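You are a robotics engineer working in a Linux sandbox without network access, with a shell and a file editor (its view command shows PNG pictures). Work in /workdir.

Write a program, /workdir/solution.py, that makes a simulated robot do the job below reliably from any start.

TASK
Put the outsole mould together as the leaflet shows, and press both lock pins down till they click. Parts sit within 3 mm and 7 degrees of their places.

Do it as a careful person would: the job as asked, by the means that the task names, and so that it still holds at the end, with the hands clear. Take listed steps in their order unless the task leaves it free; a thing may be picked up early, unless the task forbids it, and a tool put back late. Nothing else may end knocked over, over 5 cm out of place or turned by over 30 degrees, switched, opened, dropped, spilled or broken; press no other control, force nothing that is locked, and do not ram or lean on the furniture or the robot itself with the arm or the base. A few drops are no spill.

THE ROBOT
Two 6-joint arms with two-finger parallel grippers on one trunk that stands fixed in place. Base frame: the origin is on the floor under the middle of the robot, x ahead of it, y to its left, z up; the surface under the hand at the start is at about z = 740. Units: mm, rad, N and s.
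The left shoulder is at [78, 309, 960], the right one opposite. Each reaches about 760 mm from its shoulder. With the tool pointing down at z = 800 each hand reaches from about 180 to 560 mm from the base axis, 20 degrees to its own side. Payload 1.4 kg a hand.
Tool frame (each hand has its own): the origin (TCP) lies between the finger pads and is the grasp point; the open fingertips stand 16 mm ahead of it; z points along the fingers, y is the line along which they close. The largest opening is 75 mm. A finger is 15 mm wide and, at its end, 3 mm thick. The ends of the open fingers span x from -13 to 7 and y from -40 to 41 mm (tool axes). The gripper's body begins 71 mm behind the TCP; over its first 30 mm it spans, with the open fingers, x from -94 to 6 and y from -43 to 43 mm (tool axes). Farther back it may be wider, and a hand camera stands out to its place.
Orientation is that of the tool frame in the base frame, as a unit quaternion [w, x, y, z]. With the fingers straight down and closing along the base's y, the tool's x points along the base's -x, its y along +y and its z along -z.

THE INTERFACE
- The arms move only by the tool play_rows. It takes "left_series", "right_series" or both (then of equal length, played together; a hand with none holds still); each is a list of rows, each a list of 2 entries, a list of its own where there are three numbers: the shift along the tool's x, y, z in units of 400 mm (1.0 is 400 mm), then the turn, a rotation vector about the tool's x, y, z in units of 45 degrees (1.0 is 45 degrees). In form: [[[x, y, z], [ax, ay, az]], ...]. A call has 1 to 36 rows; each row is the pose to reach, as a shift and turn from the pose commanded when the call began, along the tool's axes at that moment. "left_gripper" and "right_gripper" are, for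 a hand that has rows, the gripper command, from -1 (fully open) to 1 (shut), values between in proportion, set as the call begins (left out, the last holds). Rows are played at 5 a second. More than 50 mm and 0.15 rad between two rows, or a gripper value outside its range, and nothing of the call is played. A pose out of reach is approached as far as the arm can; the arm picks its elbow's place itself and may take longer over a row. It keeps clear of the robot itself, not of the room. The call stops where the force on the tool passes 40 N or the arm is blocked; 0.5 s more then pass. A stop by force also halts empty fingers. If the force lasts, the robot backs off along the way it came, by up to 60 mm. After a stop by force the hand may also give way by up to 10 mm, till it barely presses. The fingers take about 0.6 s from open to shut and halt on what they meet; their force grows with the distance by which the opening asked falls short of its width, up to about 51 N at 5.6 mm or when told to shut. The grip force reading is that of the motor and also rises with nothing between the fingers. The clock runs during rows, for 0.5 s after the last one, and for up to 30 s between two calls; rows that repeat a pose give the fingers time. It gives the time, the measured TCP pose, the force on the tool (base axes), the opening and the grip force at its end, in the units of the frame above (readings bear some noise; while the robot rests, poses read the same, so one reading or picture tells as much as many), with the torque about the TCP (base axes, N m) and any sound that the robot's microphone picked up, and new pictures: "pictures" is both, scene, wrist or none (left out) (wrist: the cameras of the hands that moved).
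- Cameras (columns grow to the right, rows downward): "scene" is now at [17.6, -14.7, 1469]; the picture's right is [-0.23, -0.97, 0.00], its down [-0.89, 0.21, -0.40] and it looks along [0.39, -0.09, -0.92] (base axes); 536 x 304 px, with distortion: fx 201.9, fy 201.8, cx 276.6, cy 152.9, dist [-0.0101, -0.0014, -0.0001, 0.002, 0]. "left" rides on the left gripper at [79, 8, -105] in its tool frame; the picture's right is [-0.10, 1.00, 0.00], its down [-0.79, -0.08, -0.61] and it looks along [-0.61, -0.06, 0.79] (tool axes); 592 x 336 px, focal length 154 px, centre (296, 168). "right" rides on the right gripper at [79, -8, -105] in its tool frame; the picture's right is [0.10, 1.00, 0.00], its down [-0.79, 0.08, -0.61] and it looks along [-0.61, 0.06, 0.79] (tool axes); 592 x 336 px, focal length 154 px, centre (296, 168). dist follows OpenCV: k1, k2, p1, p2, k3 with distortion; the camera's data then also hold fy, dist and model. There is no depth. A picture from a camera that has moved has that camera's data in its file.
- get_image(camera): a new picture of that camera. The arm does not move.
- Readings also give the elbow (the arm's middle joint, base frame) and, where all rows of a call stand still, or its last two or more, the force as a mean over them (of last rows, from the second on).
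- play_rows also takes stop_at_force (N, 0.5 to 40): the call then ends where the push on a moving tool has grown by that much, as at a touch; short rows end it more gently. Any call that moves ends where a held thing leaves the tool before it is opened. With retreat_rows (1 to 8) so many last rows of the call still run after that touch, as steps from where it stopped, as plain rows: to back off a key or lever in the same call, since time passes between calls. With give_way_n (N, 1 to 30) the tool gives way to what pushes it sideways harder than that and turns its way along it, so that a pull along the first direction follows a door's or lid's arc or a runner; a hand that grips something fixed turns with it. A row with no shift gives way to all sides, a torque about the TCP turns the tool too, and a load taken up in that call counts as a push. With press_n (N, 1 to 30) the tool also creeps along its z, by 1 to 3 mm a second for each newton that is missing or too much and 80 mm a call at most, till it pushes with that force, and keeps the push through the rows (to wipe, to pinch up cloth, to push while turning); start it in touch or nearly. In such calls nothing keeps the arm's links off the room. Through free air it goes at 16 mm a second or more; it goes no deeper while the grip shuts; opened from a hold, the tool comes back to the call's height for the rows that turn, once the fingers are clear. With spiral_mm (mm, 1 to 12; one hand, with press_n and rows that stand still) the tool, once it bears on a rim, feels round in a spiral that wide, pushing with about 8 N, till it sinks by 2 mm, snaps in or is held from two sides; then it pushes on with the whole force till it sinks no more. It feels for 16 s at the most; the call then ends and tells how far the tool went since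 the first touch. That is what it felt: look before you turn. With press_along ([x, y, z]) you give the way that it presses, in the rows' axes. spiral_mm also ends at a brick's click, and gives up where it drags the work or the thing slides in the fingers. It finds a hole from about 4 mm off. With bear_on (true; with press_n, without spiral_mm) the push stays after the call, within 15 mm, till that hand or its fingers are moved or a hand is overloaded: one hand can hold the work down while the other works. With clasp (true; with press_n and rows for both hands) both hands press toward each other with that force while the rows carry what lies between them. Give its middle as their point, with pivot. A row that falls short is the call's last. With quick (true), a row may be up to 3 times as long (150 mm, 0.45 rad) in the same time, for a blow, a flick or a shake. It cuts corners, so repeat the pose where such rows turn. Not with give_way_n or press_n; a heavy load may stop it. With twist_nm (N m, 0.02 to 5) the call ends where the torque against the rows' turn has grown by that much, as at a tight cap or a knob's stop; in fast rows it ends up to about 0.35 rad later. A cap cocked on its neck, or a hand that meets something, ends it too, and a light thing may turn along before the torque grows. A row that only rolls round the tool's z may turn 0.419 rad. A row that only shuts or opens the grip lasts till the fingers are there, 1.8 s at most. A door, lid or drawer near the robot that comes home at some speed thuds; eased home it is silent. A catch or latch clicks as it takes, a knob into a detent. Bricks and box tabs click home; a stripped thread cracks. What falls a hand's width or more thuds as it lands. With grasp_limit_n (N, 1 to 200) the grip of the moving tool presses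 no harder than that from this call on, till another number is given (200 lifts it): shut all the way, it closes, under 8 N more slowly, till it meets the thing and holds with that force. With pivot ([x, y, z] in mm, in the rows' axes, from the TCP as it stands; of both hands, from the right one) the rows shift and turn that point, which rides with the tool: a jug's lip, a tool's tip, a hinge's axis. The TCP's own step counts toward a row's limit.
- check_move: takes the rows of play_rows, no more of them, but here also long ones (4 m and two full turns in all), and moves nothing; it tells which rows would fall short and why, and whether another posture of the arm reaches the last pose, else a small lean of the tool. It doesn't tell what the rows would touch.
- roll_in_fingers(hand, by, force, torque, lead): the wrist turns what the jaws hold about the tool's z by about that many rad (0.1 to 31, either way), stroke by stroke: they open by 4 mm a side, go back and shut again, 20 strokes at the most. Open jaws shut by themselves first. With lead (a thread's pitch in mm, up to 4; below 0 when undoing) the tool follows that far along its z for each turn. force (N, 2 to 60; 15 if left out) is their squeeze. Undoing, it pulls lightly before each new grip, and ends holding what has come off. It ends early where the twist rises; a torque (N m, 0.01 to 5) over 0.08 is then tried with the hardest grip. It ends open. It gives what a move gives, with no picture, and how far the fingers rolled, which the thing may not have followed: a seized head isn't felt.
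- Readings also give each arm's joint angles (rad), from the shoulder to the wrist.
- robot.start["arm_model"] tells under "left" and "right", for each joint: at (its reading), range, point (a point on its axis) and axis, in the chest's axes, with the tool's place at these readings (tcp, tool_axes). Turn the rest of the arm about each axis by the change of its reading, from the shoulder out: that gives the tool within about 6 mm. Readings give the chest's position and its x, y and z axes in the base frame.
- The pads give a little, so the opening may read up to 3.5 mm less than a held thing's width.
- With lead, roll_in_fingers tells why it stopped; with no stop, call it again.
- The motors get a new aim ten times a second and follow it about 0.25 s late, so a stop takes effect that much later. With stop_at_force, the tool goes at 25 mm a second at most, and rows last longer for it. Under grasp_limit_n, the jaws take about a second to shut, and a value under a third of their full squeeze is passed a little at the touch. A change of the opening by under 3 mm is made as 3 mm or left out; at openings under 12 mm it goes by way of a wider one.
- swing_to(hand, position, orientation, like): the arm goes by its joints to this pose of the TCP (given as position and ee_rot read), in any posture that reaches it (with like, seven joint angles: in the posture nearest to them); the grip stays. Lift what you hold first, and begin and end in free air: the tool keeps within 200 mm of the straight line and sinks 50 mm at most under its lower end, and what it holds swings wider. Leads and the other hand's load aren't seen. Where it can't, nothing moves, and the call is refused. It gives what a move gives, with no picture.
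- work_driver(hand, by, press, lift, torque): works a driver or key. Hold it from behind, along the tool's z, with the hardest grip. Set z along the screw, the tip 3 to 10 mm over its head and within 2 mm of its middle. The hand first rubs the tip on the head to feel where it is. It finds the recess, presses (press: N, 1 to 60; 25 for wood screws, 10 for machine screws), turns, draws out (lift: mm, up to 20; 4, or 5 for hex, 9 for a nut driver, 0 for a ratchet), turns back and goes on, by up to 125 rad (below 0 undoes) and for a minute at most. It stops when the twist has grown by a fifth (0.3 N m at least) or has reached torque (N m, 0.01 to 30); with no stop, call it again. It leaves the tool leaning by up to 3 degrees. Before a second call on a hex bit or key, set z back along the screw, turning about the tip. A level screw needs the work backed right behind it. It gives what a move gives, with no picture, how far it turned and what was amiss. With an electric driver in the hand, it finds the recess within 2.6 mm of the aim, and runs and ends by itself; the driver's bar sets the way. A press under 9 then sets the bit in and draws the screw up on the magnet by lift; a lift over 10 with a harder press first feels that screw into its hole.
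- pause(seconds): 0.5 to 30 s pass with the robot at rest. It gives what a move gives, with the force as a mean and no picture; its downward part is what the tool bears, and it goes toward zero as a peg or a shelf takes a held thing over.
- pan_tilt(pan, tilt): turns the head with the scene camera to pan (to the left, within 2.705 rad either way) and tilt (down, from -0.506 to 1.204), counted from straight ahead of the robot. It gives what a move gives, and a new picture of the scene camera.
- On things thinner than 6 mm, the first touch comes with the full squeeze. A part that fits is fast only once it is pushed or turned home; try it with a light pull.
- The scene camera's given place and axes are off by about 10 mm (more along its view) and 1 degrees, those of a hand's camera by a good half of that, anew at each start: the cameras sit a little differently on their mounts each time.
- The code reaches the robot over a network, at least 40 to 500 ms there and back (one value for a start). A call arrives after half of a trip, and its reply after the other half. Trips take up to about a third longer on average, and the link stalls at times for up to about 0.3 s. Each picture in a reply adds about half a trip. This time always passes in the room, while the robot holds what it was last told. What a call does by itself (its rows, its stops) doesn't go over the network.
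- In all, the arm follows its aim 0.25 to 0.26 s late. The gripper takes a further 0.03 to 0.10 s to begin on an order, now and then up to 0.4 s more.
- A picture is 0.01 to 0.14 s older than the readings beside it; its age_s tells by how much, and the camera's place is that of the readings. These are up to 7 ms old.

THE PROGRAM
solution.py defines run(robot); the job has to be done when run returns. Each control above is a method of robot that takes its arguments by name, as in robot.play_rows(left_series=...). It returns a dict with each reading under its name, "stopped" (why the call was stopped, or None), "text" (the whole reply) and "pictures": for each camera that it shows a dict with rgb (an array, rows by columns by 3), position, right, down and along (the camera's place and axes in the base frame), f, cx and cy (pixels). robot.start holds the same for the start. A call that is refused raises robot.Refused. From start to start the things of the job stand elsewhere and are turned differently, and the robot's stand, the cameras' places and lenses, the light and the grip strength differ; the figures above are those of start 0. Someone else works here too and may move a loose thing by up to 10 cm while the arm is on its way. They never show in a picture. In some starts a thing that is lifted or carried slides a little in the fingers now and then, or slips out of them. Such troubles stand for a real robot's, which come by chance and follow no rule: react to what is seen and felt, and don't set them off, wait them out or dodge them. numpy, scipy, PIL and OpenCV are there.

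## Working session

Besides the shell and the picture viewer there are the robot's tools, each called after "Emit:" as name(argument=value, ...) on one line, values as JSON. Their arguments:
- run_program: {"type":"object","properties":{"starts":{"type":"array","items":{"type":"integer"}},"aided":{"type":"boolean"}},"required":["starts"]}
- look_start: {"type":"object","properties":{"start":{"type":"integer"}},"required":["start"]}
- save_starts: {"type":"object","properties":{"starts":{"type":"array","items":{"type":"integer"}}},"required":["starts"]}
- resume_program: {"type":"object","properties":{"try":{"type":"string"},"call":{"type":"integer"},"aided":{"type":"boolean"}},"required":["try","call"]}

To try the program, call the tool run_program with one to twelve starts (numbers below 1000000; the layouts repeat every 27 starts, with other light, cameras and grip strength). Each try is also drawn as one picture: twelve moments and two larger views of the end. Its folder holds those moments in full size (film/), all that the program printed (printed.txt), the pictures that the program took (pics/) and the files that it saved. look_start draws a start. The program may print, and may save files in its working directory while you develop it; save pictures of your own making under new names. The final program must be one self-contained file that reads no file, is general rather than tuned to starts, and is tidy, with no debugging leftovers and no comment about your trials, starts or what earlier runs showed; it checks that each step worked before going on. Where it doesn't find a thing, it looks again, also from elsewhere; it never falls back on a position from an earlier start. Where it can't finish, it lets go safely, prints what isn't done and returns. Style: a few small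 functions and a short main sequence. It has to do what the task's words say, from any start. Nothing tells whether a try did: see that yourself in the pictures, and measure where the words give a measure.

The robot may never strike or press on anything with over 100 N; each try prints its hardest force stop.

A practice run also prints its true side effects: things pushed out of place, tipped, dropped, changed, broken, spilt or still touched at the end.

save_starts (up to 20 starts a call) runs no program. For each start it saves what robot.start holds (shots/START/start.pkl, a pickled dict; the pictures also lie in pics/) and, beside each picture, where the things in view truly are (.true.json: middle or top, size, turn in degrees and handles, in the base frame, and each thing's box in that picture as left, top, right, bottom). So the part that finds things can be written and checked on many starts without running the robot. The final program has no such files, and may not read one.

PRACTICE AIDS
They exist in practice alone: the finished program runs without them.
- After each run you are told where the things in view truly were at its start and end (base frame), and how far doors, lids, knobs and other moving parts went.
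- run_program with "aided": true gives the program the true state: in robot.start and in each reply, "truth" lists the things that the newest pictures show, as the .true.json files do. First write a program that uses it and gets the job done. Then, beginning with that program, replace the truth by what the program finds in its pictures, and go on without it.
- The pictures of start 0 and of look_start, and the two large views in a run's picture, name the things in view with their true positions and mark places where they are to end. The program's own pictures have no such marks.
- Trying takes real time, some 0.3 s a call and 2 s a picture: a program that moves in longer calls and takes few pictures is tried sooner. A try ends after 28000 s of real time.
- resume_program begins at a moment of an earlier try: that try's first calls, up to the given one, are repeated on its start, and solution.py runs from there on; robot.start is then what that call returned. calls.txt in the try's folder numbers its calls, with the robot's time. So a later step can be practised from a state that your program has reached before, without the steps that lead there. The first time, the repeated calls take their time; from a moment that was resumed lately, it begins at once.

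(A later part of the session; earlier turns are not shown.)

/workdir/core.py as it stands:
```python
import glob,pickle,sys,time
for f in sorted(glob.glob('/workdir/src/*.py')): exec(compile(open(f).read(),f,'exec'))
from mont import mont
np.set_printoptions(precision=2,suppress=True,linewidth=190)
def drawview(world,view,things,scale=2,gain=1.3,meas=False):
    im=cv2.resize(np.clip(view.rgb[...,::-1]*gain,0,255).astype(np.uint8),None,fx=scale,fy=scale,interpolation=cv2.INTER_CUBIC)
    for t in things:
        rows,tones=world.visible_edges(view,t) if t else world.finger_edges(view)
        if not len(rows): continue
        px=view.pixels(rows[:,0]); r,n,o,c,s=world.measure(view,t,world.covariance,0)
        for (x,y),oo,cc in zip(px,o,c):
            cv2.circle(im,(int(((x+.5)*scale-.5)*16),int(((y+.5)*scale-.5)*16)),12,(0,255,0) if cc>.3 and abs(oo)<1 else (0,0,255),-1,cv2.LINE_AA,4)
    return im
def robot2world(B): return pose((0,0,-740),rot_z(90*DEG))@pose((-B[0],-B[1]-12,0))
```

```bash
cd /workdir; n=$(grep -m2 "== press " runs/084_start30/out.txt | tail -1 | cut -d']' -f1 | tr -d '['); awk -F'[][]' -v n=$n '$2>=n' runs/084_start30/out.txt | grep -v glide | sed -E 's/G\([-0-9,]*\)t[0-9]+ //; s/V\([-0-9,]*\)t[0-9]+y-?[0-9]+ //' | cut -c1-150 | head -70; sed -i "s/runs\/083_\*'))+\['runs\/078_start14'\]/runs\/'+sys.argv[1]))/" t_blk.py; python3 t_blk.py '084_*'
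```

```text
[1018] == pressed True lock pin [119. 0. 16.] yaw 0.0 up [0. 0.] true err [-0.3 0. 1. ] yaw -86 tilt 0 L(119,-0,16)t0 
[1018] == press lock pin [-119.4 -0.5 44.9] yaw -0.3 up [-0.6 -0.2] true err [-1. -0.6 2.9] yaw -53 tilt 1
[1022] look l [-125. -7. 138.] inn [-0.6 -1.4 -0.8] bas75 rac78 ven96 ven86 bus81 gui82 fra3 lid56 loc77 q3 -0.9 | 
[1026] look l [-122. -6. 128.] inn [-0.3 -0.1 0.2] bas73 rac83 ven95 ven78 bus83 gui75 fra4 lid58 loc71 q3 -0.8 | 
[1027]  urge lag [-0.4 0.4 4.3] [0. 0. -0.] F [2.1 4.9 0.1] T [-122. -5.2 124.8] L(-119,0,43)t1 
[1028]  urge lag [-1.7 -2.6 -5.1] [-0.9 0.5 -0. ] F [-4.2 -7. 1.7] T [-122.4 -5.9 119.7] L(-119,0,42)t1 
[1029]  urge lag [0.6 1.5 -0.5] [0.4 -0.3 0. ] F [-2.5 -2.8 3.5] T [-120.4 -2.6 119.2] L(-118,2,42)t4 
[1030]  urge lag [0.2 -1.4 -2. ] [-0.2 0.1 -0.1] F [0.9 2.8 7.8] T [-121.2 -6.3 117.2] L(-118,1,41)t2 
[1031]  urge lag [-2.4 -6. -7.7] [-1.6 0.7 -0.2] F [-0.3 -0.8 9.7] T [-124.3 -12. 109.5] L(-119,-2,35)t4 
[1032]  urge lag [-0.7 -1.3 -0.3] [-0.1 0.1 -0. ] F [-0.6 0. 13.8] T [-123.1 -8.2 109. ] L(-118,0,34)t1 
[1033] STOPPED stopped in row 4 (left hand): the arm was blocked (hand on something outside); the commanded pose is now the measured one
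[1034] TROUBLE the left arm fell short: stopped in row 4 (left hand): the arm was blocked (hand on something outside); the commanded pose is now the m
[1036] == pressed False lock pin [-119. 0. 35.] yaw 0.0 up [0. 0.] true err [-1.3 -1. 2. ] yaw -53 tilt 2 L(-118,1,34)t2 
[1036] == press lock pin [-119. 0. 35.] yaw 0.0 up [0. 0.] true err [-1.3 -1. 2. ] yaw -53 tilt 2
[1039] look l [-123. -9. 130.] inn [0.8 -0.2 0.4] bas72 rac82 ven96 ven72 bus79 gui82 fra5 lid57 loc64 q3 -0.8 | 
[1042] look l [-121. -5. 122.] inn [-0.1 0.1 0.1] bas71 rac84 ven99 ven89 bus82 gui70 fra8 lid59 loc61 q3 -0.7 | 
[1043]  urge lag [-0. 0.7 1.8] [0.4 -0.3 0. ] F [0.5 0.4 2.5] T [-121.1 -4.6 112.5] L(-118,1,34)t2 
[1044]  urge lag [-0.7 -1.6 -0.9] [-0.5 0.3 -0. ] F [-2.4 -5. 1.6] T [-121.6 -5.5 111.7] L(-118,1,34)t2 
[1045]  urge lag [-0.1 -1.6 -0.5] [-0.3 0. -0.2] F [2.7 3.7 5. ] T [-121.5 -6.5 111.1] L(-118,1,34)t2 
[1046]  urge lag [-0.2 -1.4 -1.3] [-0.3 0. -0.1] F [-0.6 -1.9 7.6] T [-122.1 -7.2 109.8] L(-118,1,34)t1 
[1047]  urge lag [-2.1 -1.5 -1.1] [-0.1 0.1 0.1] F [-1.7 -4.1 9.4] T [-124.5 -8.2 108.7] L(-119,1,34)t1 
[1048] STOPPED stopped in row 4 (left hand): the arm was blocked (hand on something outside); the commanded pose is now the measured one
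[1049] TROUBLE the left arm fell short: stopped in row 4 (left hand): the arm was blocked (hand on something outside); the commanded pose is now the m
[1051] == pressed False lock pin [-119. 0. 35.] yaw 0.0 up [0. 0.] true err [-0.3 -0. 2. ] yaw -52 tilt 1 L(-119,0,34)t1 
[1051] == press lock pin [-119. 0. 35.] yaw 0.0 up [0. 0.] true err [-0.3 -0. 2. ] yaw -52 tilt 1
[1054] look l [-122. -4. 138.] inn [-0.6 0.7 0.1] bas76 rac81 ven97 ven79 bus94 gui88 fra3 lid57 loc81 q3 -0.8 | 
[1058] look l [-122. -5. 118.] inn [0.3 -0. 0.4] bas68 rac85 ven93 ven83 bus85 gui73 fra5 lid61 loc63 q3 -0.7 | 
[1059]  urge lag [0.5 1.7 1.9] [0.4 -0.3 0.1] F [2.9 6.4 2.6] T [-120.8 -3.8 112.1] L(-119,1,34)t1 
[1060]  urge lag [-0.6 -0.6 0.1] [-0.2 0.1 0. ] F [0.3 0.8 3.6] T [-121.5 -4.4 112.3] L(-119,0,34)t1 
[1061]  urge lag [-0.2 -0.2 -1. ] [-0.1 0. -0.1] F [-3.1 -4.7 3.4] T [-121.6 -5.1 111.2] L(-119,0,34)t1 
[1062]  urge lag [0.6 -0.9 -1.3] [-0.2 0.1 -0.1] F [1.1 3.3 7.4] T [-121.3 -6.8 109.9] L(-119,0,34)t1 
[1063]  urge lag [-0.2 -0.9 -0.4] [-0.2 0.2 -0.1] F [-0.6 0.9 10. ] T [-122.7 -7.9 109.4] L(-119,0,34)t0 
[1064] STOPPED stopped in row 4 (left hand): the arm was blocked (hand on something outside); the commanded pose is now the measured one
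[1065] TROUBLE the left arm fell short: stopped in row 4 (left hand): the arm was blocked (hand on something outside); the commanded pose is now the m
[1067] == pressed False lock pin [-119. 0. 35.] yaw 0.0 up [0. 0.] true err [-0.3 -0. 2. ] yaw -52 tilt 1 L(-119,0,34)t1 
[1067] == press lock pin [-119. 0. 35.] yaw 0.0 up [0. 0.] true err [-0.3 -0. 2. ] yaw -52 tilt 1
[1070] look l [-121. -5. 138.] inn [0.1 -0.4 -0.8] bas74 rac80 ven99 ven82 bus89 gui79 fra4 lid56 loc96 q3 -0.8 | 
[1072] look l [-121. -5. 121.] inn [-0.3 0.4 -0. ] bas72 rac84 ven95 ven86 bus80 gui86 fra6 lid58 loc79 q3 -0.7 | 
[1073]  urge lag [0.5 0.9 3.3] [0.4 -0.3 -0.1] F [2.3 2.6 1.5] T [-121.2 -5.2 114.1] L(-119,0,34)t1 
[1074]  urge lag [-0.9 -2.6 -3.1] [-0.8 0.3 -0.1] F [-2.4 -4.9 2.7] T [-121.9 -6.5 111.1] L(-119,0,34)t1 
[1075]  urge lag [-1.4 -2. -0.5] [-0.4 0.2 0. ] F [0.3 -0.1 4.3] T [-122.8 -6.8 110.5] L(-119,1,34)t1 
[1076]  urge lag [-0. -0.5 -0.7] [-0. -0.1 0.1] F [1.7 3.3 11.8] T [-121.9 -6.1 109.8] L(-118,1,34)t3 
[1077]  urge lag [-0.2 0.2 -1.2] [0. -0. 0.] F [1.2 3.5 12. ] T [-122.6 -6.3 108.6] L(-118,2,34)t4 
[1078] STOPPED stopped in row 4 (left hand): the arm was blocked (hand on something outside); the commanded pose is now the measured one
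[1079] TROUBLE the left arm fell short: stopped in row 4 (left hand): the arm was blocked (hand on something outside); the commanded pose is now the m
[1081] == pressed False lock pin [-119. 0. 35.] yaw 0.0 up [0. 0.] true err [-0.3 -0. 2. ] yaw -52 tilt 1 L(-119,0,34)t1 
[1081] TROUBLE a lock pin does not click
[1081] == recover 0.0
start30 1003 right pitch 25 reach 552 1012: d48 r0.12 q[0.06 0.03 0.03] F11 | 1013: d58 r0.17 q[0.06 0.04 0.06] F9 | 1014: d67 r0.19 q[0.08 0.03 0.08] F12 | 1015snap: d87 r0.25 q[0.1  0.06 0.09] F16
start30 1018 left pitch 33 reach 602 1030: d63 r0.19 q[0.05 0.04 0.1 ] F8 | 1031: d76 r0.22 q[0.07 0.05 0.1 ] F10 | 1032: d101 r0.28 q[0.1  0.06 0.12] F14 | 1033STOP: d141 r0.40 q[0.13 0.08 0.19] F1
start30 1036 left pitch 35 reach 600 1045: d40 r0.11 q[0.03 0.03 0.05] F5 | 1046: d63 r0.18 q[0.05 0.04 0.09] F8 | 1047: d86 r0.25 q[0.08 0.04 0.13] F9 | 1048STOP: d126 r0.36 q[0.11 0.08 0.17] F1
start30 1051 left pitch 36 reach 601 1061: d42 r0.12 q[0.03 0.03 0.06] F3 | 1062: d67 r0.20 q[0.05 0.05 0.1 ] F7 | 1063: d92 r0.27 q[0.07 0.06 0.14] F10 | 1064STOP: d117 r0.35 q[0.09 0.07 0.18] F1
start30 1067 left pitch 36 reach 602 1075: d36 r0.10 q[0.03 0.02 0.05] F4 | 1076: d73 r0.19 q[0.08 0.03 0.08] F12 | 1077: d84 r0.24 q[0.07 0.05 0.12] F12 | 1078STOP: d116 r0.34 q[0.1  0.07 0.18] F0
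start39 766 right pitch 31 reach 578 778: d62 r0.17 q[0.07 0.04 0.07] F11 | 779: d91 r0.25 q[0.11 0.05 0.09] F13 | 780: d100 r0.28 q[0.11 0.06 0.11] F16 | 781snap: d115 r0.33 q[0.12 0.07 0.14] F16
start39 784 left pitch 10 reach 495 799: d52 r0.12 q[ 0.08  0.05 -0.  ] F14 | 800: d70 r0.15 q[ 0.11  0.05 -0.01] F18 | 801: d67 r0.17 q[0.1  0.05 0.02] F15 | 802snap: d80 r0.20 q[0.12 0.06 0.02] F20
start56 1260 left pitch 25 reach 550 1271: d79 r0.21 q[0.1  0.06 0.06] F16 | 1272: d88 r0.24 q[0.1  0.07 0.07] F16 | 1273: d97 r0.27 q[0.11 0.07 0.09] F16 | 1274snap: d110 r0.31 q[0.13 0.08 0.1 ] F19
start56 1277 left pitch 14 reach 451 1290: d50 r0.11 q[ 0.08  0.04 -0.01] F14 | 1291: d60 r0.15 q[0.09 0.05 0.  ] F17 | 1292snap: d62 r0.18 q[0.09 0.05 0.04] F15
start58 807 right pitch 11 reach 497 820: d43 r0.08 q[ 0.07  0.03 -0.02] F12 | 821: d51 r0.13 q[0.07 0.05 0.01] F13 | 822: d75 r0.20 q[0.11 0.05 0.04] F18 | 823snap: d74 r0.20 q[0.11 0.06 0.04] F17
start58 826 left pitch 25 reach 555 840: d109 r0.30 q[0.13 0.07 0.1 ] F20 | 841: d132 r0.35 q[0.16 0.08 0.1 ] F25 | 842: d139 r0.38 q[0.17 0.09 0.11] F26 | 843STOP: d170 r0.45 q[0.22 0.11 0.12] F6
start58 846 left pitch 25 reach 556 860: d81 r0.23 q[0.09 0.05 0.08] F11 | 861: d109 r0.30 q[0.13 0.06 0.1 ] F20 | 862: d115 r0.33 q[0.13 0.08 0.12] F19 | 863snap: d125 r0.37 q[0.15 0.07 0.15] F20
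start60 807 right pitch 15 reach 511 819: d43 r0.11 q[0.06 0.03 0.01] F10 | 820: d58 r0.15 q[0.08 0.04 0.03] F11 | 821snap: d62 r0.16 q[0.09 0.04 0.03] F14
start60 824 left pitch 22 reach 537 837: d43 r0.09 q[ 0.07  0.02 -0.  ] F9 | 838: d47 r0.11 q[0.07 0.03 0.01] F9 | 839: d63 r0.16 q[0.08 0.04 0.03] F12 | 840snap: d68 r0.17 q[0.09 0.05 0.03] F14
start62 787 right pitch 6 reach 433 804: d66 r0.14 q[ 0.12  0.06 -0.04] F22 | 805: d76 r0.17 q[ 0.13  0.07 -0.03] F25 | 806: d82 r0.18 q[ 0.15  0.07 -0.04] F26 | 807snap: d77 r0.18 q[ 0.13  0.07 -0.02] F25
start62 810 left pitch 12 reach 426 822: d47 r0.11 q[ 0.08  0.04 -0.01] F15 | 823: d44 r0.12 q[0.07 0.04 0.01] F13 | 824snap: d58 r0.15 q[0.09 0.05 0.01] F17
start65 900 right pitch 23 reach 548 916: d103 r0.29 q[0.13 0.06 0.1 ] F17 | 917: d126 r0.35 q[0.15 0.09 0.11] F22 | 918: d133 r0.38 q[0.17 0.08 0.13] F22 | 919snap: d143 r0.41 q[0.18 0.09 0.14] F26
start65 922 left pitch 13 reach 503 936: d47 r0.14 q[0.06 0.04 0.04] F8 | 937: d61 r0.18 q[0.08 0.05 0.05] F14 | 938: d74 r0.23 q[0.1  0.05 0.08] F15 | 939snap: d78 r0.24 q[0.1  0.06 0.08] F13
start69 1047 right pitch 15 reach 511 1061: d75 r0.19 q[0.11 0.05 0.03] F16 | 1062: d83 r0.22 q[0.11 0.07 0.04] F18 | 1063: d94 r0.26 q[0.13 0.07 0.05] F20 | 1064snap: d105 r0.29 q[0.15 0.08 0.06] F22
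start69 1067 left pitch 21 reach 536 1082: d97 r0.27 q[0.12 0.07 0.08] F18 | 1083: d106 r0.31 q[0.13 0.08 0.11] F17 | 1084: d119 r0.35 q[0.15 0.08 0.12] F23 | 1085snap: d128 r0.38 q[0.16 0.08 0.14] F23
```

```bash
cd /workdir && ls && wc -l src/*.py && grep -n "GREATEST_WRIST_LEAD" -r src
```

```text
__pycache__
an.py
cal1.py
cal2.py
cal3.py
ch.py
core.py
cr.py
d1.txt
d2.txt
dev
dims.py
dry.py
e.py
ed.py
fing.py
fitbase.py
gp.py
hop.py
jl.py
kin.py
kin2.py
kk.py
launch.py
lg.sh
lq.sh
mk.sh
mont.py
ortho.py
p1.py
p2.py
p3.py
p4.py
p5.py
p6.py
par.sh
pics
pl.py
rect.py
replay.py
res.py
res2.py
res3.py
rp.py
runs
shots
sn.py
solution.py
src
src_bak1
src_bak10
src_bak2
src_bak3
src_bak4
src_bak5
src_bak6
src_bak7
src_bak8
src_bak9
start0
t1.py
t10.py
t11.py
t12.py
t13.py
t14.py
t15.py
t16.py
t17.py
t18.py
t19.py
t2.py
t20.py
t21.py
t22.py
t23.py
t24.py
t25.py
t26.py
t27.py
t28.py
t29.py
t3.py
t30.py
t4.py
t5.py
t6.py
t7.py
t8.py
t9.py
t_bl.py
t_blk.py
t_body.py
t_body2.py
t_c.py
t_c2.py
t_c3.py
t_cap.py
t_cap2.py
t_drag.py
t_far.py
t_flex.py
t_flip.py
t_flip2.py
t_gap.py
t_land.py
t_lid.py
t_lid2.py
t_meet.py
t_pk.py
t_pr.py
t_pr2.py
t_refit.py
t_rel.py
t_sl.py
t_st.py
tf.py
tl.py
tr.py
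trk.py
v
   153 src/10_geometry.py
   177 src/20_shapes.py
   208 src/30_vision.py
   284 src/40_filter.py
   239 src/50_arm.py
   308 src/60_cell.py
   205 src/70_plan.py
   508 src/80_skills.py
    29 src/90_main.py
  2111 total
src/50_arm.py:8:GREATEST_WRIST_LEAD = 0.16
src/50_arm.py:194:            force += outwards * max(lead - GREATEST_WRIST_LEAD, 0) / relief
```

```bash
cd /workdir && cat src/50_arm.py
```

```text
# ---------------------------------------------------------------- moving an arm

STICKING = np.array([4, 16, 13, 10, 7, 5]) / 1000
STIFFNESS = np.array([80, 80, 80, 10, 10, 10]) * 1000
LEVERS = np.array([450, 450, 350, 240, 170, 100])
GREATEST_WRIST_LEAD = 0.16
OPEN, EMPTY = 75, 1.5
FINGERTIP = np.array([7, 0, 16])
HAND_BALLS = np.array([(0, 0, 0, 20), (-15, 0, -35, 45), (-44, 0, -90, 68), (60, 0, -105, 35), (-44, 0, -160, 55)])


class Arm(ArmModel):
    """Moves an arm in its joints' terms, leading each joint by what its friction holds back."""

    def __init__(self, robot, name):
        super().__init__(name, robot.start)
        self.robot, self.aim, self.heard, self.failures = robot, self.angles, '', []
        self.leads = np.array([-STICKING, STICKING])
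        self.rest = np.array([0.6 * self.side, 0, 0.3, 1.2, 0, 0])

    def solve(self, tools):
        """The joint readings at which the tool truly has these poses."""
        angles = joint_angles(inverse(self.root()) @ tools)
        return angles - self.bias(angles if angles.ndim == 1 else self.angles)

    def bearing(self, point):
        """The heading from the shoulder to a point."""
        return math.atan2(*(point - self.root()[:3, 3])[1::-1])

    def nearest(self, tool):
        return np.clip(self.solve(tool), JOINT_LOW + 0.03, JOINT_HIGH - 0.03)

    def strain(self, tools):
        """How awkward these poses are for the arm, or how like one that failed; infinite out of reach."""
        angles = self.solve(tools)
        room = np.minimum(angles - JOINT_LOW, JOINT_HIGH - angles)
        cost = (0.1 / np.maximum(room, 0.01)).sum(-1) + 0.7 * np.square(angles[..., 4:]).sum(-1)
        for stretched, scale in ((-0.3, 0.25), (-0.85, 0.07)):
            cost += np.square(np.maximum(stretched - angles[..., 2], 0) / scale)
        cost += sum(10 * np.exp(-np.square(angles - failure).sum(-1) / 0.15) for failure in self.failures)
        return np.where(room.min(-1) > 0.07, cost, np.inf)

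    def balls(self, angles):
        """Rows of middle and radius of balls that take in the hand and the forearm."""
        tool, _, pivots = chain(angles)
        middles = np.vstack([moved(tool, HAND_BALLS[:, :3]), np.linspace(pivots[2], pivots[3], 5)])
        return np.c_[moved(self.root(), middles), np.r_[HAND_BALLS[:, 3], np.full(5, 50)]]

    def gap(self, angles):
        """The room that these joint angles leave to the other arm."""
        mine, theirs = self.balls(angles)[:, None], self.other.balls(self.other.angles)
        return (norm((mine - theirs)[..., :3], axis=2) - (mine + theirs)[..., 3]).min()

    def rows(self, aims):
        start = inverse(chain(self.aim)[0])
        steps = [start @ chain(aim)[0] for aim in aims]
        return {self.name + '_series': [[list(step[:3, 3] / 400), list(rotation_vector(step[:3, :3]) / (45 * DEG))]
                                        for step in steps]}

    def is_parked(self):
        return norm(self.angles - self.rest) < 0.1

    def meets_other(self, path):
        """Asks the robot whether the other arm is in the way of a path."""
        if self.other.is_parked():
            return False
        with contextlib.suppress(self.robot.Refused):
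            return 'other arm' in self.robot.check_move(**self.rows(path[::-(len(path) // 36 + 1)][::-1]))['text']

    def play(self, aims, width=None, **options):
        """Plays rows through these joint aims."""
        aims = [aim for start, end in zip([self.aim, *aims], aims) for aim in self.sweep(start, end)]
        while len(aims) > 36:
            self.play(aims[:36], width)
            aims = aims[36:]
        if width is not None:
            options[self.name + '_gripper'] = float(np.clip(1 - 2 * width / OPEN, -1, 1))
        try:
            reply = self.robot.play_rows(**self.rows(aims), **options)
        except self.robot.Refused as refusal:
            raise Trouble(f'the {self.name} arm refused a move: {refusal}') from None
        self.read(reply)
        self.heard += str(reply.get('heard', ''))
        self.aim = self.angles if reply['stopped'] else np.array(aims[-1])
        if reply['stopped'] or 'out of reach' in reply['text']:
            self.settle_aim()
            if reply['stopped'] or np.abs(self.angles - aims[-1]).max() > 0.04:
                raise Trouble(f"the {self.name} arm fell short: {reply['stopped'] or 'out of reach'}")
        if self.load and self.width < EMPTY:
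            raise Trouble(f'the {self.load.name} slipped out of the fingers')
        return reply

    def settle_aim(self):
        """Makes the pose at which the arm stands its commanded pose."""
        tool = self.shoulder @ chain(self.angles)[0]
        turn = np.roll(Rotation.from_matrix(tool[:3, :3]).as_quat(), 1)
        with contextlib.suppress(self.robot.Refused):
            reply = self.robot.swing_to(hand=self.name, position=list(tool[:3, 3]), orientation=list(turn))
            self.aim = self.angles
            self.read(reply)

    def sweep(self, start, end, step=35):
        """Joint aims that lead evenly from start to end."""
        poses = [chain(angles)[0] for angles in np.linspace(start, end, 5)]
        twists = np.array([twist_between(a, b) for a, b in zip(poses, poses[1:])])
        count = 4 * max(norm(twists[:, :3], axis=1).max() / step, norm(twists[:, 3:], axis=1).max() / 0.12)
        return list(np.linspace(start, end, int(count) + 2)[1:])

    def line(self, start, end, step):
        """Joint aims that keep the tool on the straight line between two poses."""
        twist = twist_between(start, end)
        count = int(max(norm(twist[:3]) / step, norm(twist[3:]) / 0.07)) + 1
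        return [self.nearest(nudged(start, twist * (k + 1) / count)) for k in range(count)]

    def loading(self, angles, force, point):
        """How far the aims must lead the joints for a point of the hand to exert this force."""
        push, angles = force @ self.root()[:3, :3], angles + self.bias(self.angles)
        return np.r_[push, np.cross(chain(angles)[0][:3, :3] @ point, push)] @ jacobian(angles) / STIFFNESS

    def led(self, path):
        """The aims that lead each joint along a path against its friction and the load, and the share of each lead."""
        def carrying(angles):
            return self.loading(angles, self.load.weight * UP, self.load.pose[:3, 3]) if self.load else 0

        low, high = self.leads
        share, aims = np.clip((self.aim - self.angles - carrying(self.angles) - low) / (high - low), 0, 1), []
        for last, angles in zip([self.angles, *path], path):
            share = np.clip(share + (angles - last) * LEVERS, 0, 1)
            aims.append(angles + carrying(angles) + low + share * (high - low))
        return aims, share

    def follow(self, path, width=None):
        """Moves along a path through free air and learns the leads from what is missing at its end."""
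        aims, share = self.led(path + path[-1:])
        self.play(aims, width)
        missing = path[-1] - self.angles
        if np.abs(missing).max() < 0.025:
            self.leads += 0.3 * np.clip(missing, -0.01, 0.01) * [share == 0, share == 1]
            self.leads = np.clip(self.leads, np.outer((-2, 0.1), STICKING), np.outer((-0.1, 2), STICKING))

    def glide(self, tool, step=8):
        self.follow(self.line(self.tool(), tool, step))

    def creep(self, tool, push, tolerances):
        """Brings the load to its place in a tool pose in small steps, over it first and then down; gives what is left.

        Where it is held up, it pushes harder and harder until it has reached the given push.
        """
        def way(to):
            return (to @ self.load.pose - self.load.where())[:3, 3]

        force, nearest = np.zeros(3), norm(way(tool) / tolerances)
        for _ in range(24):
            if norm(way(tool) / tolerances) < 1 or norm(force) > push:
                break
            step = raised(tool, max(-way(tool)[2] - 2, 0))
            self.urge([(step, force, 1)] * 2)
            if norm(way(tool) / tolerances) < nearest - 0.6 / min(tolerances):
                force, nearest = force / 2, norm(way(tool) / tolerances)
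            else:
                force = force + push / 5.5 * unit(way(step))
        left = way(tool)
        self.settle_aim()
        return left

    def urge(self, steps):
        """Goes through steps of (tool pose, force, rows), loading the joints so that the load or fingertip pushes thus."""
        path, loads, start, before = [], [], self.tool(), np.zeros(3)
        point = self.load.pose[:3, 3] if self.load else FINGERTIP
        for tool, force, rows in steps:
            for share in np.arange(1, rows + 1) / rows:
                path.append(self.nearest(nudged(start, twist_between(start, tool) * share)))
                loads.append(self.loading(path[-1], before + (force - before) * share, point))
            start, before = tool, force
        return self.play(list(np.add(self.led(path)[0], loads)))

    def heard_click(self):
        return 'snap' in self.heard or 'click' in self.heard

    def bear_down(self, tool):
        """Pushes down with the fingertip, over its place in a tool pose, harder and harder until something clicks.

        The push leans outwards where the wrist could not bear it upright.
        """
        axes, force, outwards = tool[:3, :3], np.zeros(3), unit(tool[:3, 2] * (1, 1, 0))
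        while force[2] > -45 and not self.heard_click():
            torques = self.loading(self.angles, force, FINGERTIP) * STIFFNESS / 1000
            drift = moved(self.tool(self.angles - self.errors['sag'] * torques) - tool, FINGERTIP) * (1, 1, 0)
            touch = pose(moved(self.tool(), FINGERTIP) - drift - axes @ FINGERTIP, axes)
            before, force = force, force - 3 * UP - 0.2 * drift
            lead, relief = (self.loading(self.angles, push, FINGERTIP)[3] for push in (force, -outwards))
            force += outwards * max(lead - GREATEST_WRIST_LEAD, 0) / relief
            self.urge([(touch, before, 1), (touch, force, 3)])
        self.urge([(self.tool(), force, 1), (self.tool(), 0 * UP, 1 + int(norm(force) / 3))])

    def grip(self, width):
        self.play([self.aim] * 5, width)

    def squeeze(self):
        """Shuts the fingers gently before it shuts them hard, as a blow can fling a tapering part away."""
        self.settle_aim()
        for limit, rows in ((15, 7), (200, 3)):
            self.play([self.aim] * rows, 0, grasp_limit_n=limit)


# ---------------------------------------------------------------- keeping clear of things

@functools.lru_cache(maxsize=None)
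def gripper_points(width):
    """Rows of a point on the hand, in the tool's frame, and the room that it needs."""
    points = []
    for z in (16, 13, 9, 4, -3, -11, -22, -34, -45, -56):
        back = np.interp(z, (-56, -34, 13, 16), (-55, -42.6, -12.8, -8))
        thick = np.interp(z, (-50, -11, 14), (24, 7.4, 3.1))
        room = np.interp(z, (-56, 13), (6, 1))
        for x in np.linspace(back, 7, int((7 - back) / 8) + 2):
            points += [(x, side * (width / 2 + y), z, room) for side in (-1, 1) for y in (0, thick)]
    points += [(x, y, z, 8) for x in np.linspace(-94, 6, 8) for y in np.linspace(-43, 43, 7) for z in (-71, -101)]
    points += [(x, y, -105, 24) for x in (25, 50, 79) for y in (-14, 14)]
    return np.array(points + [(-44, 0, -135, 50), (-44, 0, -175, 60)])


def clearance(points, room, things):
    """The least spare room between these points and the table or any of the things."""
    least = (points[..., 2] - room).min()
    room = np.broadcast_to(room, points.shape[:-1])
    for thing in things:
        local = moved(inverse(thing.pose), points)
        near = (np.abs(local - thing.middle) < thing.extent + room[..., None] + 25).all(-1)
        if near.any():
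            least = min(least, *((prism.distance(local[near]) - room[near]).min() for prism in thing.prisms))
    return least


def hand_clearance(tools, widths, things):
    points = np.vstack([gripper_points(round(width)) for width in widths])
    return clearance(np.array([moved(tool, points[:, :3]) for tool in tools]), points[:, 3], things)
```

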